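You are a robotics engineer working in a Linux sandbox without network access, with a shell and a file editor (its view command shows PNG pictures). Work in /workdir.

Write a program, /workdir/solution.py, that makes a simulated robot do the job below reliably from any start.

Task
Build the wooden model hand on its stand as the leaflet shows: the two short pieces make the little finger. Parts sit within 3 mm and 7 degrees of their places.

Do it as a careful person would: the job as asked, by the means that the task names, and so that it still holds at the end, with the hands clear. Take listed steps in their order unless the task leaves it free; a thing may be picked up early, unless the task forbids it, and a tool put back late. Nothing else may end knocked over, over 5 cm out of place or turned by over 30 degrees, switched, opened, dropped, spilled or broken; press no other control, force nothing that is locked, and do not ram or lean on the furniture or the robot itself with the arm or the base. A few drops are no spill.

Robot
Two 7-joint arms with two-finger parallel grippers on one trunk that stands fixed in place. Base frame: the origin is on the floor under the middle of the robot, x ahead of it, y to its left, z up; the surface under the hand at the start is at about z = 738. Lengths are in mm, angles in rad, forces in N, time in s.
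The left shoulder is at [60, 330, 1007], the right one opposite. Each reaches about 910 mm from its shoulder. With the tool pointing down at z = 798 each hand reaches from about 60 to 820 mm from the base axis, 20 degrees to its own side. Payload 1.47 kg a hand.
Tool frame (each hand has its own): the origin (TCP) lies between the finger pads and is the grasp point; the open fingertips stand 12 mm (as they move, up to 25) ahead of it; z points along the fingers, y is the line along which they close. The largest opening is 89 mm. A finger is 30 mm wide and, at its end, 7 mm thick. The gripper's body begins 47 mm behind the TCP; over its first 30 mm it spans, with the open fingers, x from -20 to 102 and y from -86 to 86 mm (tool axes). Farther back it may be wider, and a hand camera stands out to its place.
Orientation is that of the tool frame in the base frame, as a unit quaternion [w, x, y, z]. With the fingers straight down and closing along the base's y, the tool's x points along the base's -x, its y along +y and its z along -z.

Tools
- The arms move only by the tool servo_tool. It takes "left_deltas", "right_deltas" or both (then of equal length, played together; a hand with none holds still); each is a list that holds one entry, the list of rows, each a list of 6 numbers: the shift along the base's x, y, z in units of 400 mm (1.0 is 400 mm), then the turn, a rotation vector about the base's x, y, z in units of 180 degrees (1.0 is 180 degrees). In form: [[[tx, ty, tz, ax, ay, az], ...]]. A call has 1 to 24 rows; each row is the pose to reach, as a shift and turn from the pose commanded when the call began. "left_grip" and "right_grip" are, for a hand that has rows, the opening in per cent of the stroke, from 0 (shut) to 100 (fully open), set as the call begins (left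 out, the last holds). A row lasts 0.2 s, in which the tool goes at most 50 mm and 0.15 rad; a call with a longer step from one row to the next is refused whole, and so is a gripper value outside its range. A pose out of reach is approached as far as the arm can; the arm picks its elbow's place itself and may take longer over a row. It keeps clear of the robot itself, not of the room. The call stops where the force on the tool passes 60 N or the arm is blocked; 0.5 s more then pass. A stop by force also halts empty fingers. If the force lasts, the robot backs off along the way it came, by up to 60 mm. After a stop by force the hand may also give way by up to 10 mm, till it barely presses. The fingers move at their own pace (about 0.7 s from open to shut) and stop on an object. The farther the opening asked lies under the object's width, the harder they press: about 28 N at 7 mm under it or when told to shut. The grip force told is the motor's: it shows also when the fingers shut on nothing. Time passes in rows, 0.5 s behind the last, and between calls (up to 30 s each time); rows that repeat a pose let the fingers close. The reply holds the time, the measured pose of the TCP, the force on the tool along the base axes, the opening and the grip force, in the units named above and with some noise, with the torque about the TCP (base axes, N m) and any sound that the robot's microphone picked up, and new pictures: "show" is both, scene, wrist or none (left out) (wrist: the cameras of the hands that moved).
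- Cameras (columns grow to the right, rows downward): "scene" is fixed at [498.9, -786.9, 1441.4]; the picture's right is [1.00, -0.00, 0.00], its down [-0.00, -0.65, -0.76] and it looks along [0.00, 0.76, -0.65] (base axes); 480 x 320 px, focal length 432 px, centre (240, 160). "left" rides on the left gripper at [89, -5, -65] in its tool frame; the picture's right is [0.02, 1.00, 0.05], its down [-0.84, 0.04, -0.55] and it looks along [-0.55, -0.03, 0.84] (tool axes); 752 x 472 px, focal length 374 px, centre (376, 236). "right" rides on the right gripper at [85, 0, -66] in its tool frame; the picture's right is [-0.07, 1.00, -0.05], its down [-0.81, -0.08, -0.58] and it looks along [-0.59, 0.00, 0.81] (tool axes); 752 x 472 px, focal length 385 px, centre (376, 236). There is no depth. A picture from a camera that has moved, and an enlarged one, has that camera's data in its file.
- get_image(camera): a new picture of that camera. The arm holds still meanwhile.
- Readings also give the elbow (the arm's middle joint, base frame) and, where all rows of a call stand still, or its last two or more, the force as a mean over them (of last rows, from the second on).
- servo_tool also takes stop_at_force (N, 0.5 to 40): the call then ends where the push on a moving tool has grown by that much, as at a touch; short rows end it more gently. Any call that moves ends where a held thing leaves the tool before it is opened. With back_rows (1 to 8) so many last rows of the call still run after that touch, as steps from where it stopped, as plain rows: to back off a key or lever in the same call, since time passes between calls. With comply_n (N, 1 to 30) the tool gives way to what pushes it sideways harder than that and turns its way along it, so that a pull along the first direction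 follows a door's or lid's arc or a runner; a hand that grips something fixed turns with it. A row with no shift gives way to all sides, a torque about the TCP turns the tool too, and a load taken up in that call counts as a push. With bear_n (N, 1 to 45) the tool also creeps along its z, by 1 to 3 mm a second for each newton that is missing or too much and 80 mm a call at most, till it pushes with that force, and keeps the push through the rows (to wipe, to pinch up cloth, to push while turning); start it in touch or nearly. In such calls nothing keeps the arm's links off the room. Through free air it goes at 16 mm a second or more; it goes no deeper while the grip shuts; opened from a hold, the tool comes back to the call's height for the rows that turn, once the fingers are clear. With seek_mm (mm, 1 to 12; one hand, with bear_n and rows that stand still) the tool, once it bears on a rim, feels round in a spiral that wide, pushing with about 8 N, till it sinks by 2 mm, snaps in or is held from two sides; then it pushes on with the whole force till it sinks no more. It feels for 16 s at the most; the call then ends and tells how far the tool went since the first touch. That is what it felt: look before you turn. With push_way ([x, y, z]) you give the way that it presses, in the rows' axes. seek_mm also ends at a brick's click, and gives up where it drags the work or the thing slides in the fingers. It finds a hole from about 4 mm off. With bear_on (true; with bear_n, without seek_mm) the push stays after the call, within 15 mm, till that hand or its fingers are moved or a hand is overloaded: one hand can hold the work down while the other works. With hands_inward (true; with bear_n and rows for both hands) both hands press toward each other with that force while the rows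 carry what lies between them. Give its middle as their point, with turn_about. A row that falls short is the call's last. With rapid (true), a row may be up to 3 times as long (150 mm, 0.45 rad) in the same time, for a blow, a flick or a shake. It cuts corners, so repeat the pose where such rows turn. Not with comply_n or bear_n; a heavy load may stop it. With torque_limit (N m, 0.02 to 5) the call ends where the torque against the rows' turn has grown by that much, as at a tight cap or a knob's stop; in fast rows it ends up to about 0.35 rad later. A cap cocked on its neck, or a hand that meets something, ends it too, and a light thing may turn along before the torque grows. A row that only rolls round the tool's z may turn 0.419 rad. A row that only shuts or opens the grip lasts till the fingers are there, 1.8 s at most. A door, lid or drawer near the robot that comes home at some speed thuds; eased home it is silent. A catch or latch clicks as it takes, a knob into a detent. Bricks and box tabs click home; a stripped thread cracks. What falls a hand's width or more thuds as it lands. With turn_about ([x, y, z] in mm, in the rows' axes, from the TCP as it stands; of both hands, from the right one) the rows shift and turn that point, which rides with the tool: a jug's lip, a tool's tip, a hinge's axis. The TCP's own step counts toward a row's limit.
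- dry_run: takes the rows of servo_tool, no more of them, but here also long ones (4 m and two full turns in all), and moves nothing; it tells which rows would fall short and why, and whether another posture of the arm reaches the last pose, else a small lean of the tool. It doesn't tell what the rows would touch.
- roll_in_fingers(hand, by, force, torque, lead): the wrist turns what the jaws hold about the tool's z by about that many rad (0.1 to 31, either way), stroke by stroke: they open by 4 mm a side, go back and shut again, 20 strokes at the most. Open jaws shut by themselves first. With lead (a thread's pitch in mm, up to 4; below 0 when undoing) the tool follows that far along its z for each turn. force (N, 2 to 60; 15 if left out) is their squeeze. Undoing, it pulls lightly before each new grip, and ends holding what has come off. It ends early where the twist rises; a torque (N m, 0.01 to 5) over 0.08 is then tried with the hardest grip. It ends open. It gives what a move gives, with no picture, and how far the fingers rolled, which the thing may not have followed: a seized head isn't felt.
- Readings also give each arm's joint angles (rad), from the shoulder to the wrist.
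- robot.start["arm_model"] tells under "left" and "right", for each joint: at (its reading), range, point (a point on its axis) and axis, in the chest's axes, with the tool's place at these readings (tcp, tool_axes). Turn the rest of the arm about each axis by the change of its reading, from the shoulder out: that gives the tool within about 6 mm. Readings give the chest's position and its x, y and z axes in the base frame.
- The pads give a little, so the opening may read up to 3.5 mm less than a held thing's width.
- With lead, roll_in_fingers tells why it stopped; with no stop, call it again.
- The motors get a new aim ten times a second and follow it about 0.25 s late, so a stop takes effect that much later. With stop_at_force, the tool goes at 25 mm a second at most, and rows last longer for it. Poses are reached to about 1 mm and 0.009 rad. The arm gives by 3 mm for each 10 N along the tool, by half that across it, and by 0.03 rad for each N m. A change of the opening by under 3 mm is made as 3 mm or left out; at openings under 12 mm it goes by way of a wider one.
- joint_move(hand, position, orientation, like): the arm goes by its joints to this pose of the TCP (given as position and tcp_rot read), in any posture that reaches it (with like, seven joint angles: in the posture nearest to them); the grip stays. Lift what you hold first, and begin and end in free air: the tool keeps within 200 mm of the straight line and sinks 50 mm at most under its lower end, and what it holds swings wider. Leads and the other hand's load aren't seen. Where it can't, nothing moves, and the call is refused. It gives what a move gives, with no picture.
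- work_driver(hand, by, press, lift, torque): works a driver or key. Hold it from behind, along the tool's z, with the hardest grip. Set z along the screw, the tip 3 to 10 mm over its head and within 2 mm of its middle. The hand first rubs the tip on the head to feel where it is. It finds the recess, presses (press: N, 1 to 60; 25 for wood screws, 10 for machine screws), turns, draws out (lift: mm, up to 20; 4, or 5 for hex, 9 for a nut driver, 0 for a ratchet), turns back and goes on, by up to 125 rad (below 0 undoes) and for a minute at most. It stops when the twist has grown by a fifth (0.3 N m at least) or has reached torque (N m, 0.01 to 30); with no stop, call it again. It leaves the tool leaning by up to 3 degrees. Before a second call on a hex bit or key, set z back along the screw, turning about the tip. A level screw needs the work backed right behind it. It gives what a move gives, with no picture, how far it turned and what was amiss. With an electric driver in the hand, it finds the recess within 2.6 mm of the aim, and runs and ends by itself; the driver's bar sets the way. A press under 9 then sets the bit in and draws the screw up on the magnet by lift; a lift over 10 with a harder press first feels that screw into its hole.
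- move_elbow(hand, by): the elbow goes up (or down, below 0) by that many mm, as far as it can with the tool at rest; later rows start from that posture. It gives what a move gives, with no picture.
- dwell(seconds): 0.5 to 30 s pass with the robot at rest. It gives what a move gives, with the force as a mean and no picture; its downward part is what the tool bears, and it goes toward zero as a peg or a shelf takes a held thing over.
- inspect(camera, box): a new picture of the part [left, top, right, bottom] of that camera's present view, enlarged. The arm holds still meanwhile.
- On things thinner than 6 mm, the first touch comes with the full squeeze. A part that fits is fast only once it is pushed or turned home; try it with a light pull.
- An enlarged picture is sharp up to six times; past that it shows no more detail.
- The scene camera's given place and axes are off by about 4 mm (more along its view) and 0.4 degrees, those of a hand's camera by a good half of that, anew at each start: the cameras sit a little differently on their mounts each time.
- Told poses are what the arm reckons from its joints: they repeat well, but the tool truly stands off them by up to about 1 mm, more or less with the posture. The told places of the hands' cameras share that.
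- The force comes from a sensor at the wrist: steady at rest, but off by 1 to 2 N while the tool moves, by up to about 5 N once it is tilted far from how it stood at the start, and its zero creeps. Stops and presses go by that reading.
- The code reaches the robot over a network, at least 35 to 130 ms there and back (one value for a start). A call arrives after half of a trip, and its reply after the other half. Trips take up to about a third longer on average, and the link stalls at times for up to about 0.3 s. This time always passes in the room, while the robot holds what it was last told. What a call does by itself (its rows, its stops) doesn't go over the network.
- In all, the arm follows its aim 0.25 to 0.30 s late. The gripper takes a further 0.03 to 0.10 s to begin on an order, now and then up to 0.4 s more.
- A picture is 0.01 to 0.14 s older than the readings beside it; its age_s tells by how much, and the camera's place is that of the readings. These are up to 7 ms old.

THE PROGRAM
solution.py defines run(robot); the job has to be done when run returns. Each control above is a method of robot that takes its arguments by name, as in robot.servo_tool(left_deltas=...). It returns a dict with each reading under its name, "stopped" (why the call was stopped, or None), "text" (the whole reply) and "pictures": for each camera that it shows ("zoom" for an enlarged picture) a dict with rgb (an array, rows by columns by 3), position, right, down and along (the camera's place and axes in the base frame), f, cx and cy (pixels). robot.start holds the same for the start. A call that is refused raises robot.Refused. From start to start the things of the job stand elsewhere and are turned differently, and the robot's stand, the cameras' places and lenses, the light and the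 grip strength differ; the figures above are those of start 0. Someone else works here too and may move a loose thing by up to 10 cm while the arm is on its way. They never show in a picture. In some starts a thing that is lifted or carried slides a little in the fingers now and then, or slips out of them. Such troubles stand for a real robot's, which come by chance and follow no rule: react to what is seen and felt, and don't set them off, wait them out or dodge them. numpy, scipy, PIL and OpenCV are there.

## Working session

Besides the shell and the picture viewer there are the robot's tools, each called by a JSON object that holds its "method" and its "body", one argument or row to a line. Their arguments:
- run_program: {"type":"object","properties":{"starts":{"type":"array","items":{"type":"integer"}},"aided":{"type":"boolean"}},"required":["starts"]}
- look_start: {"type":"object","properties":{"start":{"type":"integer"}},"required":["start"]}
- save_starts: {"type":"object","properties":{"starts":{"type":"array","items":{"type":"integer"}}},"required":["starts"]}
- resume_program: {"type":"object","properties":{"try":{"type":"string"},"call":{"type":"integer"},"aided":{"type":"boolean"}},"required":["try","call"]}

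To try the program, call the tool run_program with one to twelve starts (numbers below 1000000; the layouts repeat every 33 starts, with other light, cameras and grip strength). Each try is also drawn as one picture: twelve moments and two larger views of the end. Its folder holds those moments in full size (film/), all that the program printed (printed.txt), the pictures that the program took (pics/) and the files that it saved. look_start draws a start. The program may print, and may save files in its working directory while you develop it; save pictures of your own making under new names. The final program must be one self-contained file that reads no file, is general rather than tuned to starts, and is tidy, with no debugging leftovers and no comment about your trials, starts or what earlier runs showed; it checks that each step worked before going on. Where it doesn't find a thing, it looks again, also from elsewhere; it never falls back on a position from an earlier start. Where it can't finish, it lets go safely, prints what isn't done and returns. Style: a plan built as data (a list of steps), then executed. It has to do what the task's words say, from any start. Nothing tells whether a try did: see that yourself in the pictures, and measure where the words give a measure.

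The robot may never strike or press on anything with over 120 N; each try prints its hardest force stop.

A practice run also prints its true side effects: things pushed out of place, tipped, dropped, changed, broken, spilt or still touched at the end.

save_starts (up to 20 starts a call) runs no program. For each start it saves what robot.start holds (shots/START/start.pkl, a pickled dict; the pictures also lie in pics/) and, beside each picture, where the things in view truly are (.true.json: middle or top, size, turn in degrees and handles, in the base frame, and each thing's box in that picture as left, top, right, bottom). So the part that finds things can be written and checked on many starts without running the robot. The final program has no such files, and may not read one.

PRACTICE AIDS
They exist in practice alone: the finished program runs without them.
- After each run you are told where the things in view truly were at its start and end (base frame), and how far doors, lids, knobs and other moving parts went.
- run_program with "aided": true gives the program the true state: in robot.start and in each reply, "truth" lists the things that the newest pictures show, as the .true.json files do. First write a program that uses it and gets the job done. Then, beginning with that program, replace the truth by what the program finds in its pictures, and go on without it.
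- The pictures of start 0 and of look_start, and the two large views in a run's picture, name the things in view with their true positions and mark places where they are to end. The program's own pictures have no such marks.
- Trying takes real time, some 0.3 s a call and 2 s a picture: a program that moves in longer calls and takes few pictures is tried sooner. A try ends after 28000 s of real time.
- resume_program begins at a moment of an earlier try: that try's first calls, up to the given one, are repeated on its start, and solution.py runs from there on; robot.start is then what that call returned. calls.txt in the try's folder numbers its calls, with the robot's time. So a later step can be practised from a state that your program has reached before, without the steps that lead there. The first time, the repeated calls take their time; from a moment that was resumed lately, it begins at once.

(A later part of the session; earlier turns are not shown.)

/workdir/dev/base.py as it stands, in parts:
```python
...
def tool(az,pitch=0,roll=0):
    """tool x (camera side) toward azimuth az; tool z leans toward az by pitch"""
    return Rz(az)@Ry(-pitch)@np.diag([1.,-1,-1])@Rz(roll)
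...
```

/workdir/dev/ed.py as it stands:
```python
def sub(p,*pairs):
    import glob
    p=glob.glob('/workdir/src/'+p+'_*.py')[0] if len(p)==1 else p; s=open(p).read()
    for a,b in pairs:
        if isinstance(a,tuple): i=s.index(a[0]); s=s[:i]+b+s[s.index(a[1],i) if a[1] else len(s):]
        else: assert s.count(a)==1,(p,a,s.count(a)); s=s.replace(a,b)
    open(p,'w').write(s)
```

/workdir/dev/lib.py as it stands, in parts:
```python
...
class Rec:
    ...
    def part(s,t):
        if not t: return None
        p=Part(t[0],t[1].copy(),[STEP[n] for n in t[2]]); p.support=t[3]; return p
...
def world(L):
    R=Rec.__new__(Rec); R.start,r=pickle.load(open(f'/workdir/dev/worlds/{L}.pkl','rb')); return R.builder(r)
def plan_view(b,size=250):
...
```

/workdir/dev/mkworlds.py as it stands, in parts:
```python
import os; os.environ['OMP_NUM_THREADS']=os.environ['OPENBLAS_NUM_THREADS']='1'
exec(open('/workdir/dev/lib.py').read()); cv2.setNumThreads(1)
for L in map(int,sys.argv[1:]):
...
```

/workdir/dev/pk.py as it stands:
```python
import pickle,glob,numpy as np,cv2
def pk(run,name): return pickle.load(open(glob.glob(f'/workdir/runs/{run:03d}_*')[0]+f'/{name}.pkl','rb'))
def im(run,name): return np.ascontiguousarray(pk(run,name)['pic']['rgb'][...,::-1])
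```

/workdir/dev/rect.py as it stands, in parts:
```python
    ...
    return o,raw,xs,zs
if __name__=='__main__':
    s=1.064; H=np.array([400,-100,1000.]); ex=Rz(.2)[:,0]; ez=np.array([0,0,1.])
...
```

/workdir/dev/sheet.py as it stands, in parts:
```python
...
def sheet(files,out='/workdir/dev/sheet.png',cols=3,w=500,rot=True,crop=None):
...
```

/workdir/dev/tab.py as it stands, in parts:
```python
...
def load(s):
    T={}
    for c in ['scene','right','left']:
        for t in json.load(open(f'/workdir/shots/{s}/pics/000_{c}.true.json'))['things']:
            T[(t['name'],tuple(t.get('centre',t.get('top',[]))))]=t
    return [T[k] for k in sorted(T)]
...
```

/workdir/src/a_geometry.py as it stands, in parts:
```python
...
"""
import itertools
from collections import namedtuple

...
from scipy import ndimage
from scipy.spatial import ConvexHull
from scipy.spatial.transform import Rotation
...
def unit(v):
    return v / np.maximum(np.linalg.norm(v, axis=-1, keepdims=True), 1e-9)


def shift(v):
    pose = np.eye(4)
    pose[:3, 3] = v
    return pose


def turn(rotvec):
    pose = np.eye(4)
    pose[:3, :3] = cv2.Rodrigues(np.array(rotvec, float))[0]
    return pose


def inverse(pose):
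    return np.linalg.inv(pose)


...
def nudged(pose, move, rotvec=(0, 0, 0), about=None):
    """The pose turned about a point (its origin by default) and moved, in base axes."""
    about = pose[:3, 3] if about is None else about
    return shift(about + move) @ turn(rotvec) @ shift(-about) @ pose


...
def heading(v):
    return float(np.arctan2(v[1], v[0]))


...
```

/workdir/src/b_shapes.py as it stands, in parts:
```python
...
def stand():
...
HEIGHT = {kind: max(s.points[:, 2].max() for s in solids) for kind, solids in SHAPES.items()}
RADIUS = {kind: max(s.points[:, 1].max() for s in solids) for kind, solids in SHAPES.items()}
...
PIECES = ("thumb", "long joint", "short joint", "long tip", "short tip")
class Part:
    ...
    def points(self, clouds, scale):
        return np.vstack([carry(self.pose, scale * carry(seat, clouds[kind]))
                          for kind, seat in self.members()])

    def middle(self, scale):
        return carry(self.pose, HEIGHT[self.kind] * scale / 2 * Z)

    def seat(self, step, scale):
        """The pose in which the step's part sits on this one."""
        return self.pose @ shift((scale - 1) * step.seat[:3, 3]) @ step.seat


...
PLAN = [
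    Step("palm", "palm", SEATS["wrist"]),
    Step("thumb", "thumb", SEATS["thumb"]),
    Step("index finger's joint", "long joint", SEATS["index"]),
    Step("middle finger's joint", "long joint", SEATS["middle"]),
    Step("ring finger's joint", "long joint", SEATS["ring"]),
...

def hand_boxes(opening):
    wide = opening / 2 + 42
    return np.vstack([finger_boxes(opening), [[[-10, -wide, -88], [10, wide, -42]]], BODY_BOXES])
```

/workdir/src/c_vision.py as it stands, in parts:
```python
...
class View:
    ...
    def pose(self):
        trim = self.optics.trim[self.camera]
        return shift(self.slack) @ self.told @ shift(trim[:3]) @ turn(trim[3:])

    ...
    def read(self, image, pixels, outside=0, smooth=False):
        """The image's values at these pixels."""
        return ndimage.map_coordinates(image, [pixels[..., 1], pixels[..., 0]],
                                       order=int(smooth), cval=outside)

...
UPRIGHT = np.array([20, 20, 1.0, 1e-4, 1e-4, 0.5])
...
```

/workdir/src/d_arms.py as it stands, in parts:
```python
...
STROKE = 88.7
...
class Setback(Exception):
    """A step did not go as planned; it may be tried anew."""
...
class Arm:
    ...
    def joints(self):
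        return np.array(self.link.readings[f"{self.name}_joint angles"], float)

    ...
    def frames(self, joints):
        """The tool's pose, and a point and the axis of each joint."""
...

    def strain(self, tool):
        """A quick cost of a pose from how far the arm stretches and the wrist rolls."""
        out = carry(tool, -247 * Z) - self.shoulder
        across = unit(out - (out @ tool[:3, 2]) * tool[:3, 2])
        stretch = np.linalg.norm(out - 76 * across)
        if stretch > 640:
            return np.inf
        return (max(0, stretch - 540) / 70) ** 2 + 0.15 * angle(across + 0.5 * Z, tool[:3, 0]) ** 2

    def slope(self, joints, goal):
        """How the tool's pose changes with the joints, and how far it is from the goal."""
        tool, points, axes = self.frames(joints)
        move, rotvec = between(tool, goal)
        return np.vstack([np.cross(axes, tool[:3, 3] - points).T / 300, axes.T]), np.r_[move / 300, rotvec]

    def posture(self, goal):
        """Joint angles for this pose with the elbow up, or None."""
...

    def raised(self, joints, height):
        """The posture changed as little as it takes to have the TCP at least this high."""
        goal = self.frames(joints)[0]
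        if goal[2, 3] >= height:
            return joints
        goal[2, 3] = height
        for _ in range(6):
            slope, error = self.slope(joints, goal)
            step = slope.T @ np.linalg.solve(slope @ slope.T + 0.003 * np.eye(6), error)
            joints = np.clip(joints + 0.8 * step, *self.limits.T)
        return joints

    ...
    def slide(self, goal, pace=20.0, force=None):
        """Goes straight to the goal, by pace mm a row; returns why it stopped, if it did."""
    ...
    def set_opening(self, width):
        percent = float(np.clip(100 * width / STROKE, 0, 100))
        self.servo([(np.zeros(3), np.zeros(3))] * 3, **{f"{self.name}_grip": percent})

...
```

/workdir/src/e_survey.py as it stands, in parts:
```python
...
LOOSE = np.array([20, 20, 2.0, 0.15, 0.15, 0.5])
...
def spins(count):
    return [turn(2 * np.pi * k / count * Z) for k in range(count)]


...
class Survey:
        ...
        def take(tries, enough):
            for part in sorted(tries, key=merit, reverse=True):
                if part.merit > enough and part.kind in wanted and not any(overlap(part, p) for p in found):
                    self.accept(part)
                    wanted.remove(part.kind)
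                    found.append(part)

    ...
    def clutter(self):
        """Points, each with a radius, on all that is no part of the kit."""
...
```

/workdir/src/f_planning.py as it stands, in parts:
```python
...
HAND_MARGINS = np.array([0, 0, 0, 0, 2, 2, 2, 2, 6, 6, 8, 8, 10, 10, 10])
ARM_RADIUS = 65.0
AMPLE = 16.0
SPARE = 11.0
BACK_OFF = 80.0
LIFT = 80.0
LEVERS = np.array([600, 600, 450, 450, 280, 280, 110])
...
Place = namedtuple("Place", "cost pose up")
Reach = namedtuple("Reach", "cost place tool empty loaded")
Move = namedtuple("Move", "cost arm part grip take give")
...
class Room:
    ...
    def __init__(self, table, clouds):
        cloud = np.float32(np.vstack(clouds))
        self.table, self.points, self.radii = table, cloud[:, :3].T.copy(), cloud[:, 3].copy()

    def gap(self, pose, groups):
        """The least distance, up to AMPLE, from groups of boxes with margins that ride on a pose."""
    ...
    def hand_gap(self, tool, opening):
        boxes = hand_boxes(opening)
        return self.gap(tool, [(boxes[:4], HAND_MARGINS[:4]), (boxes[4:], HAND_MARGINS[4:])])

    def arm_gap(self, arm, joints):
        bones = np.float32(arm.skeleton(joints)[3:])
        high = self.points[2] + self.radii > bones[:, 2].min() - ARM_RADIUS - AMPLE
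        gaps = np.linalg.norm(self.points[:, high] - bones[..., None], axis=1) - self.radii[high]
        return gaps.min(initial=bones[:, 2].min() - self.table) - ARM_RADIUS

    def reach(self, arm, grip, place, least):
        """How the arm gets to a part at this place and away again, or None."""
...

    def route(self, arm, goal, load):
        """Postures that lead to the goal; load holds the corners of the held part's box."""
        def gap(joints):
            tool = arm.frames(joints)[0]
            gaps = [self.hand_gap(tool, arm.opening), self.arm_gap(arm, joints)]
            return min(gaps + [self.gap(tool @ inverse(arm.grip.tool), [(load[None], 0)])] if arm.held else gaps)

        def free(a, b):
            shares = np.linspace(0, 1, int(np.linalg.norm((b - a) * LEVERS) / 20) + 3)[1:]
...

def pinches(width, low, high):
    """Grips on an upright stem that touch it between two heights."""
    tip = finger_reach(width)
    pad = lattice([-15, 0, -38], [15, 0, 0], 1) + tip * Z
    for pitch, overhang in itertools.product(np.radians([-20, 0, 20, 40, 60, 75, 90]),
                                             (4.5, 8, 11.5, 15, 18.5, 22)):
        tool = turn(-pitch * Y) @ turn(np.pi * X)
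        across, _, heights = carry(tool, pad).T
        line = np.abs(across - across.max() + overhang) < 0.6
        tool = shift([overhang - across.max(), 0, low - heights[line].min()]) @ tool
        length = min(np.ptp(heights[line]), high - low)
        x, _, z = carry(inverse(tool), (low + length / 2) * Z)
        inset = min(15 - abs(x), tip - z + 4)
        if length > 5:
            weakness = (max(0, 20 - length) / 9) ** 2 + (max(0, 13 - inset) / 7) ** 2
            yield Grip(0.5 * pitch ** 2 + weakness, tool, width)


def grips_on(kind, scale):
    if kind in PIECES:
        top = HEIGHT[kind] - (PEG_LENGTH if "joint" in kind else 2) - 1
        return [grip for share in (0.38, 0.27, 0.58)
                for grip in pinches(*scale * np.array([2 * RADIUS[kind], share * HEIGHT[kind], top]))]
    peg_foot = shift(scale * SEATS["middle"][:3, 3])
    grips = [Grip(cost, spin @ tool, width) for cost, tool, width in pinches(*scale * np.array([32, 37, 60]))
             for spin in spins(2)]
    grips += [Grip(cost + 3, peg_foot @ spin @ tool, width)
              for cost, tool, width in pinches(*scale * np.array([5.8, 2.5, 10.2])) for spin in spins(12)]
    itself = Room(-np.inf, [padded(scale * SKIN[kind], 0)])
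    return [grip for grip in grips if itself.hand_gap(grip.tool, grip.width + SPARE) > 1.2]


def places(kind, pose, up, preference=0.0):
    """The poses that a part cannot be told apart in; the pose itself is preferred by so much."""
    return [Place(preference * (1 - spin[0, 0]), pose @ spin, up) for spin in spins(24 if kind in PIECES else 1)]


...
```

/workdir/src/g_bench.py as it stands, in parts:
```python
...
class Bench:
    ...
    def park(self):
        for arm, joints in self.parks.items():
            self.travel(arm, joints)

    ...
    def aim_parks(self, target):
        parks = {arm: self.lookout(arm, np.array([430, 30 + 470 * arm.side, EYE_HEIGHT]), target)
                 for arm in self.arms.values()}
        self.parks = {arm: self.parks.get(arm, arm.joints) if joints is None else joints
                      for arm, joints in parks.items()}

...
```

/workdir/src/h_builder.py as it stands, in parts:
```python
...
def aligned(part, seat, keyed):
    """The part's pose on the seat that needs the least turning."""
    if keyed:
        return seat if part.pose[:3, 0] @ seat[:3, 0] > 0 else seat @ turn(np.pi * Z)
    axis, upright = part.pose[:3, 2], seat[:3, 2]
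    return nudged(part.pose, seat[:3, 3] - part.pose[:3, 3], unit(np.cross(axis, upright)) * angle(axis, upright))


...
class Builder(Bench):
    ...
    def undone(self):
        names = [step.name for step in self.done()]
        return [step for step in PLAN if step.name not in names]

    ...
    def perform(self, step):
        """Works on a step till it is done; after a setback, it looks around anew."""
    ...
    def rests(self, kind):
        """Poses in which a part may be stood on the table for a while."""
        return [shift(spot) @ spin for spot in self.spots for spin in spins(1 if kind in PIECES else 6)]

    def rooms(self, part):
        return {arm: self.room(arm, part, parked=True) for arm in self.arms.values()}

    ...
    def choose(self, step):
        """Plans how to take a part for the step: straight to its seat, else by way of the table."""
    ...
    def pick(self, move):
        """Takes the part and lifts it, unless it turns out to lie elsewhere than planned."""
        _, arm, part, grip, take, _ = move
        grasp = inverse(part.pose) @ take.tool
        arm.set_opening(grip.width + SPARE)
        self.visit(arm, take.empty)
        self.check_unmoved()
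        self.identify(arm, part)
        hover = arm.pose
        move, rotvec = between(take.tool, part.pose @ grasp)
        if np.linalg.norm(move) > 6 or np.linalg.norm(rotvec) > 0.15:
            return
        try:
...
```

```bash
cd /workdir && ls runs/016_start2 runs/016_start2/film | head -40; grep -v '^$' runs/016_start2/printed.txt | cut -c1-170 | head -130
```

```text
runs/016_start2:
calls.txt
film
film.png
printed.txt
rec.pkl
solution.py

runs/016_start2/film:
00_0s.png
01_26s.png
02_50s.png
03_72s.png
04_96s.png
05_134s.png
06_172s.png
07_228s.png
08_282s.png
09_333s.png
10_415s.png
11_512s.png
[34 t53 c4]   calibrate lrllllrrrrr stand 0.89 d[-0.6  0.4 -2.3] r[ 0.  -0.   1.9]
[52 t88 c6]   calibrate lrllllrrrrrlllrrr stand 0.85 d[-0.5 -0.  -0.4] r[-0. -0.  1.]
[53 t88 c6]   calibrate s stand 0.84 d[-0. -0. -0.] r[-0.  0.  0.] 0.9989590271637763 {'left': array([-0.31,  0.73,  0.32, -0.  , -0.  , -0.  ]), 'right': array([ 1.44,  
[58 t96 c25] SURVEY table 745.4 
     stand [666.  28. 775.] up 1.0 yaw -79 m0.00 s0.83 
     palm [ 598. -191.  793.] up 1.0 yaw 148 m1.33 s0.85 
     long tip [539. -60. 770.] up 1.0 yaw 3 m1.43 s0.93 
     long tip [462. 128. 770.] up 1.0 yaw -0 m1.43 s0.93 
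     short tip [782. -96. 764.] up 1.0 yaw -1 m1.41 s0.94 
     long tip [457.  32. 770.] up 1.0 yaw -5 m1.39 s0.90 
     thumb [ 592. -304.  774.] up 1.0 yaw 0 m1.36 s0.89 
     long joint [ 575. -125.  769.] up 1.0 yaw -8 m1.36 s0.87 
     long joint [699. 172. 781.] up 1.0 yaw 3 m1.35 s0.88 
     short joint [ 502. -145.  763.] up 1.0 yaw -3 m1.30 s0.80 
     long joint [571. 237. 769.] up 1.0 yaw -1 m1.21 s0.80
[58 t96 c25] CHOOSE palm left [ 598. -191.  745.] cost 0.2+0.0+0.6 tcp[ 8.7 -0.  61.5] z[-0.64  0.   -0.77] to [665.  37. 852.]
[65 t118 c25]   identify lrs palm 0.74 d[-0.2 -0.3  0.2] r[0. 0. 0.]
[68 t124 c25]   pick l palm 0.65 d[0.2 0.  0.2] r[-0. -0. -0.]
[70 t128 c25]  PUT palm open -0.6 cost 0.6 tcp[664.6  36.3 851.8] z[ 0.12 -0.63 -0.76] x [ 0.1 -0.7  0.6]
[74 t132 c26]   sight lrs palm 0.81 d[-0.1  0.  -0.1] r[ 0.  -0.  -0.1] stand 0.84 d[-0.5 -1.1  1.5] r[-0.2 -0.1 -0.5]
[79 t137 c26]   sight lrs palm 0.74 d[ 0.   0.1 -0. ] r[ 0.   0.1 -0. ] stand 0.84 d[0.2 0.2 0.2] r[-0.1  0.3 -0.3]
[79 t137 c26]   above [ 0.43 19.61  0.01] [0.2, 0.3, -1.0]
[80 t141 c26]   home [ 0.22 -0.69  0.01] [-0.5, 0.3, 1.9]
[85 t144 c27]   sits lrs palm 0.84 d[ 0.1 -0.2 -0.8] r[ 0.3 -0.3  0.2] stand 0.93 d[ 0.  -0.2 -0.4] r[ 0.1 -0.1  0.1]
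[85 t144 c27] CHOOSE thumb right [ 592. -304.  746.] cost 0.1+0.0+0.0 tcp[-4.1  0.  57.6] z[ 0.34 -0.   -0.94] to [678. -55. 875.]
[93 t152 c27]   identify lrs thumb 0.90 d[ 0.3  0.4 -0.2] r[-0.   0.  -9.9]
[93 t152 c27]   identify lrs long joint 0.39 d[ 1.2  1.7 -0.8] r[-0.  -0.  26.1]
[93 t152 c27]   identify lrs short joint 0.29 d[ 1.9  0.3 -0.6] r[ 0.  -0.   1.6]
[93 t152 c27]   identify lrs long tip 0.49 d[ 1.7  2.3 -0.8] r[-0.  0.  6.]
[93 t152 c27]   identify lrs short tip 0.24 d[ 2.4  0.2 -1.1] r[-0.  -0.  -9.6]
[93 t152 c28] CHOOSE thumb right [ 592. -304.  745.] cost 0.1+0.0+0.0 tcp[-4.1  0.  57.6] z[ 0.34 -0.   -0.94] to [678. -55. 875.]
[100 t155 c28]   identify lrs thumb 0.88 d[-0.1 -0.  -0.2] r[-0.  -0.  -1.5]
[100 t155 c28]   identify lrs long joint 0.37 d[ 1.3  1.7 -0.8] r[ -0.   -0.  -22.8]
[100 t155 c28]   identify lrs short joint 0.30 d[ 1.9  0.4 -0.5] r[ 0.  -0.  17.5]
[100 t155 c28]   identify lrs long tip 0.52 d[ 1.4  0.5 -0.9] r[-0.   0.  -3.8]
[100 t155 c28]   identify lrs short tip 0.27 d[ 2.3  0.5 -1.2] r[-0.   0.  -8.3]
[103 t161 c28]   pick r thumb 0.89 d[ 0.  -0.1  0.6] r[-0.  -0.  13.6]
[106 t166 c28]  PUT thumb open -2.3 cost 0.0 tcp[677.5 -56.  873.4] z[ 0.21  0.67 -0.71] x [0.9 0.2 0.4]
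[110 t169 c28]   sight lrs thumb 0.80 d[ 0.4 -0.3 -0.4] r[-0.1 -0.2 -0.1] palm 0.80 d[ 0.3  0.5 -0.4] r[0.1 0.  0.2]
[115 t175 c29]   sight lrs thumb 0.81 d[ 0.  -0.1 -0.1] r[ 0.1 -0.1 -0.1] palm 0.77 d[-0.4  0.4 -0.4] r[0. 0. 0.]
[115 t175 c29]   above [ 0.57 15.54  0.01] [0.1, 0.1, 0.0]
[116 t178 c29]   home [0.65 0.45 0.01] [0.1, -1.0, 2.1]
[121 t182 c29]   sits lrs thumb 0.75 d[ 0.4  0.  -0.2] r[1.6 0.4 0. ] palm 0.78 d[-0.1  0.2 -0.5] r[-0.  -0.   0.4]
[121 t182 c30] CHOOSE index finger's joint right [ 575. -125.  746.] cost 0.3+0.0+0.2 tcp[-9.1  0.  37.6] z[ 0.64 -0.   -0.77] to [670. -12. 906.]
[128 t188 c31]   identify lrs long joint 0.97 d[ 0.2  0.5 -1. ] r[ 0.  -0.  -0.9]
[128 t188 c31]   identify lrs thumb 0.17 d[2.3 1.1 0.7] r[  0.   -0.  -13.5]
[128 t188 c31]   identify lrs short joint 0.39 d[-1.1 -0.6 -0.2] r[-0.   0.   2.6]
[128 t188 c31]   identify lrs long tip 0.46 d[-0.8 -0.4 -0.3] r[ 0.  -0.  15.7]
[128 t188 c31]   identify lrs short tip 0.51 d[-1.5 -0.5  0.1] r[-0.   0.   4.5]
[131 t193 c31]   pick r long joint 0.88 d[-0.4 -0.4  0.1] r[ 0.  -0.   2.8]
[134 t198 c31]  PUT index finger's joint open -0.1 cost 0.4 tcp[672.2 -12.2 905.8] z[ 0.07  0.64 -0.77] x [0.1 0.8 0.6]
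[139 t202 c31]   sight lrs long joint 0.77 d[ 0.4 -0.   0.1] r[ 0.2 -0.2  0. ] palm 0.73 d[ 0.4  0.4 -0.2] r[-0.  -0.1 -0. ]
[144 t207 c32]   sight lrs long joint 0.76 d[0.3 0.1 0. ] r[ 0.1 -0.2 -0. ] palm 0.76 d[-0.2 -0.  -0.1] r[ 0.1 -0.   0. ]
[144 t207 c32]   above [ 0.85 15.65  0.  ] [0.0, 0.0, 0.1]
[145 t210 c32]   STOP servo_tool stopped in row 7 (right hand): the force on the tool changed by as much as was asked; the commanded pose now lies on the row's line, as f
[146 t228 c32]   SEEK time: 228.3 left_position: [443.8, 430.8, 1089.7] left_tcp_rot: [0.358, 0.735, -0.14, 0.559] left_ft_force: [0.4, 0.3, 0.3] left_mean force: [0.53, 
[146 t228 c32]   home [ 2.65 -0.5   0.01] [0.5, -0.5, 6.4]
[151 t232 c32]   sits lrs long joint 0.80 d[ 1.  -0.4  0.2] r[-0.3 -0.2  0.3] palm 0.80 d[ 0.1 -0.3  0.5] r[-0.  -0.   1.2]
[151 t232 c36] CHOOSE middle finger's joint left [571. 237. 745.] cost 0.6+0.0+1.2 tcp[-16.1   0.   37. ] z[ 0.64 -0.   -0.77] to [665.  33. 911.]
[159 t244 c36]   identify lrs long joint 0.95 d[ 0.4 -0.5 -0.4] r[ 0.  -0.   0.6]
[159 t244 c36]   identify lrs thumb 0.27 d[2.2 0.9 0.3] r[-0.   0.  19.6]
[159 t244 c36]   identify lrs short joint 0.35 d[-0.9 -0.6 -0. ] r[  0.    0.  -18.5]
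[159 t244 c36]   identify lrs long tip 0.55 d[-0.8 -0.1 -0.4] r[-0.  -0.   0.7]
[159 t244 c36]   identify lrs short tip 0.56 d[-0.6 -1.8  0.2] r[-0.   0.  13.3]
[162 t249 c36]   pick l long joint 0.86 d[0.  0.3 0.2] r[ 0.  -0.  -0.2]
[164 t254 c36]  PUT middle finger's joint open -0.8 cost 1.1 tcp[664.8  33.7 910.2] z[ 0.15 -0.63 -0.76] x [ 0.2 -0.7  0.6]
[169 t257 c37]   sight lrs long joint 0.83 d[ 0.3 -0.   0. ] r[-0.1 -0.2 -0. ] palm 0.85 d[-0.5 -0.6  1.1] r[ 0.  -0.1  0.1]
[174 t262 c37]   sight lrs long joint 0.74 d[0. 0. 0.] r[-0.  -0.2  0. ] palm 0.82 d[ 0.3 -0.1 -0.5] r[ 0.1  0.  -0.1]
[174 t262 c37]   above [ 0.36 16.61  0.01] [0.3, 0.2, 0.3]
[175 t266 c37]   STOP servo_tool stopped in row 12 (left hand): the force on the tool changed by as much as was asked; the commanded pose now lies on the row's line, as f
[175 t266 c37]   home [0.2  0.32 0.01] [0.0, 0.3, 1.0]
[180 t270 c38]   sits lrs long joint 0.80 d[ 0.5  0.1 -0.3] r[ 0.1 -0.2 -0.4] palm 0.81 d[-0.  -0.2 -0.1] r[-0.1 -0.1 -0. ]
[180 t270 c40] CHOOSE ring finger's joint left [699. 172. 757.] cost 0.5+0.4+1.2 tcp[-11.1   0.   40.3] z[ 0.34 -0.   -0.94] to [661.  49. 911.]
[187 t277 c40]   identify lrs long joint 0.93 d[-0.2 -0.4 -0.4] r[-0.  -0.   1.6]
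[187 t277 c40]   identify lrs thumb 0.24 d[-2.2 -0.3  0.2] r[ 0.  -0.  -6.5]
[187 t277 c40]   identify lrs short joint 0.45 d[1.2 0.1 0.2] r[-0.  -0.  -2.1]
[187 t277 c40]   identify lrs long tip 0.51 d[0.7 0.  0.7] r[-0.  -0.  19.4]
[187 t277 c40]   identify lrs short tip 0.65 d[1.8 0.4 0.5] r[-0.  -0.  -1.1]
[190 t282 c40]   pick l long joint 0.91 d[0.1 0.1 0. ] r[-0.  -0.  -0.9]
[193 t288 c40]  PUT ring finger's joint open -0.8 cost 1.3 tcp[661.2  49.  910.7] z[ 0.08 -0.33 -0.94] x [ 0.2 -0.9  0.3]
[197 t290 c41]   sight lrs long joint 0.86 d[ 0.5 -0.1  0. ] r[-0.1 -0.1 -0. ] palm 0.84 d[-0.5  1.  -0.3] r[0.2 0.1 0. ]
[202 t295 c41]   sight lrs long joint 0.84 d[0.2 0.1 0.1] r[-0.1 -0.1 -0. ] palm 0.81 d[ 0.1 -0.1 -0.4] r[-0.1  0.1 -0.3]
[202 t295 c41]   above [ 0.34 15.39  0.  ] [0.4, 0.2, 0.3]
[203 t298 c41]   STOP servo_tool stopped in row 7 (left hand): the force on the tool changed by as much as was asked; the commanded pose now lies on the row's line, as fa
[204 t316 c41]   SEEK time: 315.7 left_position: [661.2, 48.5, 910.4] left_tcp_rot: [0.106, 0.774, -0.61, 0.137] left_ft_force: [1.2, 1.7, 6.2] left_mean force: [-0.5, 0.
[204 t316 c41]   home [1.56 0.45 0.01] [1.2, 1.7, 6.2]
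[209 t320 c41]   sits lrs long joint 0.81 d[ 0.9 -1.   0.4] r[-0.2 -0.4  0.1] palm 0.84 d[ 0.6 -1.1  0.6] r[-0.2  0.  -1.3]
[209 t320 c44] CHOOSE little finger's joint left [ 502. -145.  745.] cost 0.8+0.6+1.5 tcp[-11.1   0.   31.9] z[ 0.34 -0.   -0.94] to [658.  70. 896.]
[217 t327 c44]   identify lrs short joint 0.95 d[ 0.1 -0.2 -0.1] r[-0.  -0.   1.7]
[217 t327 c44]   identify lrs thumb 0.14 d[-2.7  2.4  0.3] r[ 0.   0.  16.8]
[217 t327 c44]   identify lrs long joint 0.25 d[-1.   0.7 -0.3] r[ 0.   0.  24.1]
[217 t327 c44]   identify lrs long tip 0.44 d[-0.5  0.4 -0.5] r[-0.  -0.  13.6]
[217 t327 c44]   identify lrs short tip 0.58 d[ 0.5 -0.4  0.5] r[-0.  -0.  16.9]
[220 t333 c45]   pick l short joint 0.89 d[-0.1 -0.2  0. ] r[-0.  -0.  -3.4]
[223 t338 c45]  PUT little finger's joint open -0.3 cost 1.8 tcp[657.7  70.3 895.6] z[ 0.09 -0.33 -0.94] x [ 0.2 -0.9  0.3]
[228 t342 c45]   sight lrs short joint 0.83 d[ 0.1 -0.1 -0.1] r[-0.1  0.  -0. ] palm 0.84 d[-0.2 -0.2  0.3] r[-0.  -0.1  0.1]
[233 t347 c45]   sight lrs short joint 0.69 d[0.1 0.2 0.1] r[-0.1  0.1 -0. ] palm 0.82 d[-0.  -0.  -0.5] r[ 0.1 -0.  -0. ]
[233 t347 c46]   sight lrs short joint 0.70 d[0.1 0.  0.4] r[-1.   0.6 -0. ] palm 0.82 d[ 0.1  0.1 -0.3] r[ 0.1 -0.  -0. ]
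[233 t347 c46]   above [ 0.09 15.36  0.  ] [0.2, 0.1, 0.4]
[234 t351 c46]   home [0.37 0.18 0.  ] [-0.3, 0.7, 3.5]
[239 t354 c46]   sits lrs short joint 0.82 d[ 0.6  0.7 -0.2] r[-0.  -0.3  0.2] palm 0.84 d[-0.1  0.3  0.2] r[-0.   0.  -0.6]
[239 t354 c47] CHOOSE index finger's tip right [457.  32. 745.] cost 0.1+0.0+0.3 tcp[-4.1  0.  43.8] z[ 0.34 -0.   -0.94] to [669.  -8. 948.]
[247 t362 c47]   identify lrs long tip 0.79 d[0.  0.1 0.2] r[-0.   0.  -1.1]
[247 t362 c47]   identify lrs thumb 0.13 d[-3.   0.5  0.5] r[-0.   0.  -7.8]
[247 t362 c47]   identify lrs long joint 0.37 d[-0.7 -0.1 -0.3] r[-0.   0.   3.4]
[247 t362 c47]   identify lrs short joint 0.34 d[ 0.2  0.1 -0. ] r[-0.   0.  -2.7]
[247 t362 c47]   identify lrs short tip 0.31 d[ 0.  -0.2 -0.2] r[-0.   0.  -1.8]
[250 t368 c47]   pick r long tip 0.78 d[0.  0.3 0.6] r[ 0.  -0.  -1.8]
[252 t372 c47]  PUT index finger's tip open -1.3 cost 0.6 tcp[668.9  -8.8 947.8] z[ 0.19  0.29 -0.94] x [0.5 0.8 0.3]
[256 t374 c48]   sight lrs long tip 0.90 d[ 0.1 -0.2  0. ] r[ 0.  -0.1  0. ] palm 0.86 d[0.8 0.4 0.4] r[-0.2  0.1  0.1]
[261 t379 c48]   sight lrs long tip 0.85 d[ 0.1 -0.1 -0. ] r[ 0. -0. -0.] palm 0.84 d[-0.   0.1 -0. ] r[ 0.1 -0.  -0.1]
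[261 t379 c48]   above [ 0.56 15.96  0.  ] [0.0, 0.1, -0.5]
[262 t383 c48]   home [ 0.49 -0.33  0.  ] [-0.4, -0.6, 2.9]
[267 t386 c48]   sits lrs long tip 0.85 d[ 0.2  0.  -0.9] r[-0.   0.   0.1] palm 0.83 d[-0.2 -0.1 -0.3] r[-0.1 -0.   0.2]
[267 t386 c53] CHOOSE middle finger's tip left [539. -60. 745.] cost 0.6+0.0+1.0 tcp[-16.1   0.   47.6] z[ 0.64 -0.   -0.77] to [665.  33. 957.]
[275 t398 c53]   identify lrs long tip 0.97 d[ 0.2 -0.4  0.2] r[-0.  -0.  -7.1]
[275 t398 c53]   identify lrs thumb 0.12 d[ 2.  -1.9  1.5] r[0.  0.  6.7]
[275 t398 c53]   identify lrs long joint 0.42 d[ 0.6 -0.6  0.1] r[ 0.   0.  19.5]
[275 t398 c53]   identify lrs short joint 0.47 d[-0.4  0.4 -0.2] r[-0.  -0.   3.7]
[275 t398 c53]   identify lrs short tip 0.47 d[-0.8  0.9 -0.7] r[-0.  -0.  -4.8]
[278 t404 c54]   pick l long tip 0.92 d[ 0.1 -0.2  0.1] r[ 0.  -0.   2.5]
[281 t409 c54]  PUT middle finger's tip open -1.7 cost 0.9 tcp[660.8  32.9 957.2] z[ 0.25 -0.6  -0.76] x [ 0.3 -0.7  0.6]
[286 t413 c54]   sight lrs long tip 0.81 d[-0.1  0.   0. ] r[-0.1  0.  -0. ] palm 0.82 d[-0.3 -1.9  0.4] r[-0.   0.2  0.1]
[291 t418 c54]   sight lrs long tip 0.82 d[-0.1 -0.1  0. ] r[0. 0. 0.] palm 0.83 d[ 0.1  1.1 -0.1] r[ 0.  0. -0.]
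[295 t420 c55]   sight lrs long tip 0.82 d[-0.1 -0.1 -0. ] r[0. 0. 0.] palm 0.83 d[-0.1 -0.1  0.2] r[-0. -0.  0.]
[295 t420 c55]   above [ 0.7  16.26  0.  ] [0.6, 0.2, 0.4]
[296 t424 c55]   home [ 0.62 -0.12  0.01] [0.1, 0.3, 3.3]
[301 t427 c55]   sits lrs long tip 0.83 d[-0.3 -0.3 -0.2] r[-0.4  0.2 -0.1] palm 0.81 d[-0.3 -0.3  0.1] r[ 0.  -0.  -0.1]
[301 t427 c58] CHOOSE ring finger's tip left [462. 128. 745.] cost 0.4+0.0+1.2 tcp[-11.1   0.   50.9] z[ 0.34 -0.   -0.94] to [662.  49. 957.]
[308 t434 c58]   identify lrs long tip 0.96 d[0.3 0.  0.1] r[-0.  -0.  -0.5]
```

```bash
cd /workdir && cp -r src src_v1 && cat > /tmp/e.py <<'EOF'
import sys; sys.path.insert(0,'/workdir/dev')
from ed import sub
sub('c',
('''    def __init__(self):
        self.scale = 1.0
        self.trim = {name: np.zeros(6) for name in ("left", "right", "scene")}
        self.gains = {name: np.ones(3) for name in self.trim}
''','''    def __init__(self):
        self.gains = {name: np.ones(3) for name in ("left", "right", "scene")}
        self.reset()

    def reset(self):
        self.scale = 1.0
        self.trim = {name: np.zeros(6) for name in self.gains}
'''),
('''    spread tells how far a part may shift and turn (base axes). calibrate names what
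    else is fitted''','''    spread tells how far a part may shift and turn (its own axes). calibrate names what
    else is fitted'''),
('''    gone = np.zeros(len(spreads))
''','''    spreads[[6 * p + 5 for p, part in enumerate(parts) if part.kind in PIECES]] = 1e-4
    gone = np.zeros(len(spreads))
'''),
('''                slope = np.c_[planes, np.cross(points - pivots[p], planes),
''','''                own = part.pose[:3, :3]
                slope = np.c_[planes @ own, np.cross(points - pivots[p], planes) @ own,
'''),
('''*change[6 * p:6 * p + 6].reshape(2, 3), pivots[p])''','''*change[6 * p:6 * p + 6].reshape(2, 3) @ part.pose[:3, :3].T, pivots[p])'''),
)
sub('e',
('''LOOSE = np.array([20, 20, 2.0, 0.15, 0.15, 0.5])
''',''),
('''def freedom(part):
    return UPRIGHT if part.pose[2, 2] > 0.999 else LOOSE
''','''def freedom(part):
    """How far a part that rests on the table may shift and turn, in its own axes."""
    vertical = np.abs(part.pose[2, :3]) > 0.7
    rocking = 0.1 if part.kind == "palm" and not vertical[2] else 1e-4
    return np.r_[np.where(vertical, 1.0, 20), np.where(vertical, 0.5, rocking)]


def lying_poses(kind, scale, count):
    """The poses of a part that lies on the origin, pointing so many ways."""
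    tilt, sides = (0.03, (1,)) if kind in PIECES else (0.1, (1, -1))
    return [spin @ shift(0.94 * RADIUS[kind] * scale * Z) @ turn(side * (np.pi / 2 + tilt) * X)
            @ shift(-HEIGHT[kind] * scale / 2 * Z) for spin in spins(count) for side in sides]
'''),
(('''        lying = [shift(RADIUS''','''        pose, likeness = self.likeliest'''),'''        rests = spins(24 if large else 1) + (lying_poses(kind, scale, 24) if kind != "stand" else [])
'''),
)
EOF
python3 /tmp/e.py; cat > dev/sim.py <<'EOF'
# kinematic dry run of the plan on stored worlds: sim.py [-v] L...
import os; os.environ['OMP_NUM_THREADS']=os.environ['OPENBLAS_NUM_THREADS']='1'
exec(open('/workdir/dev/lib.py').read()); cv2.setNumThreads(1)
class Fake:
    class Refused(Exception): pass
    def __init__(s,b): s.b=b; s.r=dict(b.link.readings,stopped=None); s.start=b.link.robot.start; s.n=0; s.width=0; s.lim=1
    def set(s,a,j):
        T=a.frames(j)[0]; x,y,z,w=Rotation.from_matrix(T[:3,:3]).as_quat()
        s.r={**s.r,a.name+'_position':T[:3,3],a.name+'_tcp_rot':[w,x,y,z],a.name+'_joint angles':j}; return s.r
    def joint_move(s,hand,position,orientation,like): s.n+=1; return s.set(s.b.arms[hand],np.array(like))
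    def servo_tool(s,**k):
        for a in s.b.arms.values():
            if a.name+'_deltas' in k:
                row=np.array(k[a.name+'_deltas'][0][-1]); goal=nudged(a.frames(a.joints)[0],row[:3]*400,row[3:]*np.pi); j=a.joints
                for _ in range(12):
                    J,e=a.slope(j,goal); d=J.T@np.linalg.solve(J@J.T+1e-4*np.eye(6),e); j=j+d*min(1,.1/max(abs(d).max(),1e-9))
                s.set(a,j)
            if a.name+'_grip' in k: s.r={**s.r,a.name+'_opening':k[a.name+'_grip']*STROKE/100 or s.width-1}
        return s.r
def dry(b,verbose=False,steps=None):
    f=b.link.robot=Fake(b); log=[]; b.close_up=lambda *a:[]; b.check_unmoved=lambda *a:None; b.identify=lambda *a:None; b.sits=lambda *a:True; b.review=lambda:None
    def look(w): raise KeyError('survey')
    b.look_around=look
    b.sight=lambda arm,reach,step:aligned(arm.held,(b.hand or b.stand).seat(step,b.scale) if step else reach.place.pose,step and not b.hand)
    b.press_home=lambda arm,goal,*a:arm.slide(goal@arm.grip.tool)
    pick,put=b.pick,b.put
    def pk(m):
        f.width=m.grip.width; log.append(f"{m.arm.name[0]}{np.degrees(np.arccos(-m.grip.tool[2,2])):.0f}{'p' if m.grip.width<8 else ''}{'_' if m.part.pose[2,2]<.7 else ''}/{m.cost:.1f}"); pick(m)
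        if verbose: print(m.part.kind,m.arm.name,m.take.tool[:3,3],m.take.tool[:3,2],'grip',m.grip.tool[:3,3],m.grip.tool[:3,2],np.array([m.grip.cost,m.take.cost,m.give.cost]),m.give.tool[:3,2],round(time.process_time()-t0,1))
    def pt(arm,reach,step=None):
        if not step: log[-1]+='>REST' if reach.place.pose[2,2]>.7 else '>LAY'
        return put(arm,reach,step)
    b.pick,b.put=pk,pt; t0=time.process_time()
    if not b.parks:
        b.aim_parks(b.stand.middle(b.scale))
        for a,j in b.parks.items(): b.link.readings=f.set(a,j); a.set_opening(14)
    try: ok=all(b.perform(s) for s in (steps or b.undone())); b.park()
    except (KeyError,Setback) as e: ok=False
    return f"{'ok  ' if ok else 'FAIL'} {time.process_time()-t0:.0f}s j{f.n} "+' '.join(log)
if __name__=='__main__':
    for L in [a for a in sys.argv[1:] if a!='-v']: print(L,dry(world(int(L)),'-v' in sys.argv),flush=True)
EOF
(timeout 550 python3 dev/sim.py 0 2 4 6 8 10 12 14 16 > /tmp/a.txt 2>&1 &) ; timeout 550 python3 -m cProfile -s tottime dev/sim.py 5 7 2>&1 | head -40; cat /tmp/a.txt
```

```text
5 ok   25s j28 l40/0.7 r60/1.0 l40/1.6 l40/2.0 l40/1.9 l20/4.2 r40/1.1 l60/1.8 l40/1.8 l40/2.3
palm: the left arm has no free way
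7 FAIL 1s j0 l60/2.9
         19585686 function calls (19523547 primitive calls) in 27.355 seconds

   Ordered by: internal time

   ncalls  tottime  percall  cumtime  percall filename:lineno(function)
   844888    5.203    0.000    5.203    0.000 {method 'reduce' of 'numpy.ufunc' objects}
    14671    3.321    0.000    6.242    0.000 f_planning.py:29(gap)
   546897    1.472    0.000    4.933    0.000 _linalg.py:2623(norm)
    46392    1.464    0.000    2.464    0.000 d_arms.py:69(frames)
   183661    1.338    0.000    5.118    0.000 d_arms.py:94(strain)
     4064    1.238    0.000    4.187    0.001 f_planning.py:48(arm_gap)
    36577    0.796    0.000    2.689    0.000 a_geometry.py:51(between)
   327227    0.730    0.000    2.104    0.000 a_geometry.py:21(unit)
    36746    0.610    0.000    1.216    0.000 numeric.py:2373(isclose)
     2908    0.578    0.000    8.679    0.003 d_arms.py:109(posture)
   199095    0.504    0.000    0.537    0.000 a_geometry.py:41(carry)
    36452    0.472    0.000    1.579    0.000 numeric.py:1556(cross)
   218714    0.386    0.000    0.612    0.000 numeric.py:1420(normalize_axis_tuple)
   229881    0.363    0.000    0.497    0.000 _twodim_base_impl.py:176(eye)
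    37822    0.352    0.000    0.479    0.000 _index_tricks_impl.py:344(__getitem__)
    36425    0.294    0.000    7.204    0.000 d_arms.py:103(slope)
     8986    0.285    0.000    5.097    0.001 f_planning.py:154(ranked)
   109356    0.271    0.000    1.002    0.000 numeric.py:1482(moveaxis)
    46392    0.262    0.000    0.443    0.000 _shape_base_impl.py:1211(tile)
    24176    0.257    0.000    0.438    0.000 function_base.py:26(linspace)
    33518    0.252    0.000    0.555    0.000 _linalg.py:382(solve)
    71763    0.245    0.000    1.500    0.000 a_geometry.py:56(angle)
   139180    0.224    0.000    0.224    0.000 {built-in method numpy._core._multiarray_umath.c_einsum}
        7    0.192    0.027    0.291    0.042 b_shapes.py:90(sampled)
   149926    0.188    0.000    0.520    0.000 fromnumeric.py:89(_wrapreduction_any_all)
  1084255    0.175    0.000    0.194    0.000 {built-in method builtins.isinstance}
    55462    0.161    0.000    0.337    0.000 shape_base.py:220(vstack)
     3728    0.159    0.000   18.394    0.005 f_planning.py:54(reach)
    72126    0.148    0.000    0.148    0.000 _methods.py:98(_clip)
1265644/1264329    0.139    0.000    0.139    0.000 {built-in method builtins.len}
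    36746    0.132    0.000    0.260    0.000 _linalg.py:2380(det)
     2959    0.131    0.000    0.151    0.000 _linalg.py:1689(svd)
0 ok   13s j25 r0/1.7 r0/0.1 r0/0.3 r0/0.7 r0/0.7 r0/1.6 r20/0.3 r0/0.6 r20/1.0 r0/0.9
```

```bash
cd /workdir && sleep 120; cat /tmp/a.txt; cat > /tmp/t.py <<'EOF'
__name__='x'; exec(open('/workdir/dev/sim.py').read())
b=world(7); print(dry(b,True)); a=b.arms['left']; m=b.choose(PLAN[0]); print(a.joints,m.take.empty,a.held)
room=b.room(a)
for s in np.linspace(0,1,11):
    j=a.joints+s*(m.take.empty-a.joints); T=a.frames(j)[0]; print(T[:3,3],round(room.hand_gap(T,a.opening)),round(room.arm_gap(a,j)))
cv2.imwrite('dev/sheet.png',plan_view(b))
EOF
python3 /tmp/t.py
```

```text
0 ok   13s j25 r0/1.7 r0/0.1 r0/0.3 r0/0.7 r0/0.7 r0/1.6 r20/0.3 r0/0.6 r20/1.0 r0/0.9
2 ok   30s j35 l40/0.8 r20/0.1 r40/0.5 l20/1.9 l20/2.1 l20/2.9 r20/0.5 l40/1.7 l20/1.7 r60/5.6
4 ok   45s j31 r20/0.7 r20/0.2 r0/0.5 r0/1.1 r40/3.2 r20/3.6 r20/0.3 r0/0.8 r0/1.5 r0/1.1
6 ok   15s j29 r60/4.4 l40/0.7 l0/0.1 l20/0.7 l0/1.7 l0/1.5 l0/0.1 l0/0.4 l20/0.9 l0/0.9
8 ok   27s j29 r20/1.2 r20/0.3 r40/0.8 r0/1.3 r0/1.5 l20/3.5 r20/0.4 r0/1.5 r0/1.5 r0/1.5
10 ok   21s j31 l40/0.9 r40/0.5 l20/1.0 l0/1.3 l0/1.4 l0/2.7 r40/0.6 l0/1.4 l40/1.7 l0/1.6
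palm: the left arm has no free way
FAIL 1s j0 l60/2.9
[-0.92 -0.18 -0.04  2.35  1.21  1.74 -1.89] [-0.15  0.99  0.63  1.39  1.24  0.21 -2.01] None
[ 429.23  440.79 1085.93] 16 34
[ 479.96  437.67 1056.07] 3 4
[ 531.47  424.87 1027.08] -13 -20
[582.35 402.17 999.52] -19 -33
[630.88 370.03 973.73] -26 -32
[675.28 329.65 949.82] -20 -19
[713.95 282.93 927.58] -21 -8
[745.66 232.29 906.45] -13 -3
[769.68 180.44 885.46] -1 12
[785.67 130.07 863.33] 15 30
[793.58  83.57 838.54] 16 50
```

```bash
cd /workdir && pkill -f sim.py; cat >> /tmp/t.py <<'EOF'
im=cv2.imread(glob.glob('shots/7/pics/*scene.png')[0]); pv=plan_view(b)
for p in b.clutter[b.clutter[:,3]>40]: cv2.circle(pv,(int((620-p[1])/2.4),int((1100-p[0])/2.4)),int(45/2.4),(0,255,255),1)
cv2.imwrite('dev/sheet.png',np.hstack([pv,cv2.resize(im,(600,400))]))
EOF
python3 /tmp/t.py >/dev/null
```

```text
(no output)
```

View /workdir/dev/sheet.png

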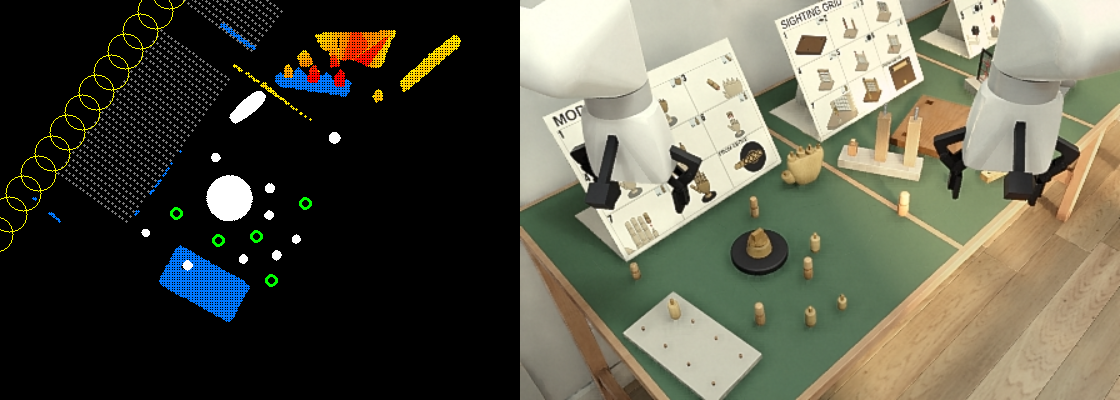

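```bash
cd /workdir && cat > /tmp/e.py <<'EOF'
import sys; sys.path.insert(0,'/workdir/dev')
from ed import sub
sub('a',('import itertools\n','import functools\nimport itertools\n'),
('from scipy.spatial import ConvexHull','from scipy.sparse.csgraph import dijkstra\nfrom scipy.spatial import ConvexHull'))
sub('b',('def hand_boxes(opening):','@functools.lru_cache\ndef hand_boxes(opening):'))
sub('d',
(('    def strain(','    def slope('),'''    def strain(self, tools):
        """A quick cost of one or many poses, from how far the arm stretches and the wrist rolls."""
        x, z, tcp = (tools[..., :3, column] for column in (0, 2, 3))
        out = tcp - 247 * z - self.shoulder
        across = unit(out - np.sum(out * z, -1, keepdims=True) * z)
        stretch = np.linalg.norm(out - 76 * across, axis=-1)
        roll = np.arccos(np.clip(np.sum(unit(across + 0.5 * Z) * x, -1), -1, 1))
        return np.where(stretch > 640, np.inf, (np.maximum(stretch - 540, 0) / 70) ** 2 + 0.15 * roll ** 2)

'''),
(('    def raised(','        for _ in range(6):'),'''    def withdrawn(self, joints, height, pull):
        """The nearest posture that has the TCP at least this high, and so much nearer to the trunk."""
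        goal = self.frames(joints)[0]
        goal[:3, 3] = [*goal[:2, 3] - pull * unit(goal[:2, 3]), max(goal[2, 3], height)]
'''))
sub('f',
('ARM_RADIUS = 65.0','ARM_RADIUS = 70.0'),
('''cloud[:, 3].copy()
''','''cloud[:, 3].copy()
        self.coarse = cloud[np.unique(np.int64(cloud[:, :3] // 12) @ [1, 1000, 1000000], return_index=True)[1]].T
'''),
(('        high = self.points[2]','    def route('),'''        gaps = np.linalg.norm(self.coarse[:3] - bones[..., None], axis=1) - self.coarse[3]
        return gaps.min(initial=bones[:, 2].min() - self.table) - ARM_RADIUS

    def reach(self, arm, grip, place, least):
        """How the arm gets to a part at this place and away again with at least this gap, or None."""
        tool = place.pose @ grip.tool
        backed = [tool @ shift(-d * Z) for d in np.linspace(0, BACK_OFF, 4)]
        lifted = [nudged(tool, d * place.up) for d in np.linspace(0, LIFT, 4)]
        gap = AMPLE
        for poses, opening in ((backed, grip.width + SPARE), (lifted, grip.width - 1.2)):
            for pose in poses:
                gap = min(gap, self.hand_gap(pose, opening))
                if gap < least:
                    return None
        postures = []
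        for pose in (lifted[-1], backed[-1], tool):
            postures.append(arm.posture(pose))
            if postures[-1] is None or self.arm_gap(arm, postures[-1]) < 5:
                return None
        if np.ptp(postures, axis=0)[:6].max() > 0.8:
            return None
        return Reach(place.cost + arm.strain(tool) + max(0, 3 / gap - 0.4), place, tool, postures[1], postures[0])

    def best_reach(self, arm, grip, options, least, bound=np.inf):
        """The cheapest reach to one of the places that costs less than the bound, or None."""
        best, costs = None, rough_costs(arm, grip, options)
        for index in np.argsort(costs):
            if costs[index] >= bound:
                break
            reach = self.reach(arm, grip, options[index], max(least, 3 / (bound - costs[index] + 0.4)))
            if reach:
                best, bound = reach, reach.cost - 0.1
        return best

'''),
(('    def route(','def pinches('),'''    def clearance(self, arm, joints, load):
        """The least gap of arm, hand and load, which is a box in the frame of the held part."""
        tool = arm.frames(joints)[0]
        gap = min(self.hand_gap(tool, arm.opening), self.arm_gap(arm, joints))
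        return min(gap, self.gap(tool @ inverse(arm.grip.tool), [(load[None], 0)])) if arm.held else gap

    def route(self, arm, goal, load):
        """Postures that lead to the goal by free joint moves."""
        start = arm.joints
        ends = [(end, self.clearance(arm, end, load)) for end in (start, goal)]
        stops = [start, goal]

        def clear(joints):
            needed = min(there - 1.5 + 0.08 * np.linalg.norm((joints - end) * LEVERS) for end, there in ends)
            return self.clearance(arm, joints, load) >= min(needed, AMPLE - 1)

        @functools.lru_cache
        def free(a, b):
            way = np.linspace(stops[a], stops[b], int(np.linalg.norm((stops[b] - stops[a]) * LEVERS) / 20) + 3)
            tcp = np.array([arm.frames(joints)[0][:3, 3] for joints in np.linspace(way[0], way[-1], 7)])
            bulge = np.linalg.norm(tcp - np.linspace(tcp[0], tcp[-1], 7), axis=1).max()
            sunk = tcp[[0, -1], 2].min() - tcp[:, 2].min()
            return bulge < 170 and sunk < 35 and all(map(clear, np.random.default_rng(0).permutation(way)))

        if free(0, 1):
            return [goal]
        stops += filter(clear, (arm.withdrawn(joints, self.table + height, pull) for joints in np.linspace(start, goal, 4)
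                                for height in (120, 200, 290, 400) for pull in (0, 110, 220)))
        spaced = np.array(stops) * LEVERS
        lengths = np.linalg.norm(spaced[:, None] - spaced, axis=2) + 150
        while True:
            path, before = [1], dijkstra(lengths, indices=0, return_predecessors=True)[1]
            if before[1] < 0:
                raise Setback(f"the {arm.name} arm has no free way")
            while path[0]:
                path.insert(0, before[path[0]])
            blocked = next((leg for leg in zip(path, path[1:]) if not free(*leg)), None)
            if not blocked:
                return [stops[index] for index in path[1:]]
            lengths[blocked] = lengths[blocked[::-1]] = np.inf


'''),
(('def places(',None),'''def places(kind, pose, up=Z, preference=0.0):
    """The poses that a part cannot be told apart in; the pose itself is preferred by so much."""
    if kind in PIECES and abs(pose[2, 2]) < 0.7:
        return [Place(0, pose @ turn(heading(-pose[2]) * Z), up)]
    return [Place(preference * (1 - spin[0, 0]), pose @ spin, up) for spin in spins(24 if kind in PIECES else 1)]


def rough_costs(arm, grip, options):
    return arm.strain(np.array([place.pose for place in options]) @ grip.tool) + [place.cost for place in options]


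class Handling:
    """The ways in which either hand can take a part from where it rests."""

    def __init__(self, rooms, part, scale):
        self.rooms, self.part = rooms, part
        self.starts = places(part.kind, part.pose)
        self.holds = list(itertools.product(rooms, grips_on(part.kind, scale)))
        self.costs = np.array([grip.cost + rough_costs(arm, grip, self.starts).min() for arm, grip in self.holds])
        self.takes = {}

    def take(self, index):
        """The reach to the part for one of the holds, or None."""
        if index not in self.takes:
            arm, grip = self.holds[index]
            take = self.takes[index] = self.rooms[arm].best_reach(arm, grip, self.starts, 1.8)
            self.costs[index] = grip.cost + take.cost if take else np.inf
        return self.takes[index]

    def possible(self):
        return any(map(self.take, np.argsort(self.costs)))

    def best_move(self, goals):
        """The cheapest way for one hand to bring the part to one of the goals, or None."""
        gives = np.array([rough_costs(arm, grip, goals).min() for arm, grip in self.holds])
        best, bound = None, np.inf
        for index in np.argsort(self.costs + gives):
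            arm, grip = self.holds[index]
            if self.costs[index] + gives[index] < bound and self.take(index):
                give = self.rooms[arm].best_reach(arm, grip, goals, 0.8, bound - self.costs[index])
                if give:
                    best = Move(self.costs[index] + give.cost, arm, self.part, grip, self.take(index), give)
                    bound = best.cost - 0.1
        return best
'''),
('def grips_on(kind, scale):','@functools.lru_cache\ndef grips_on(kind, scale):'),
)
EOF
python3 /tmp/e.py
```

```text
(no output)
```

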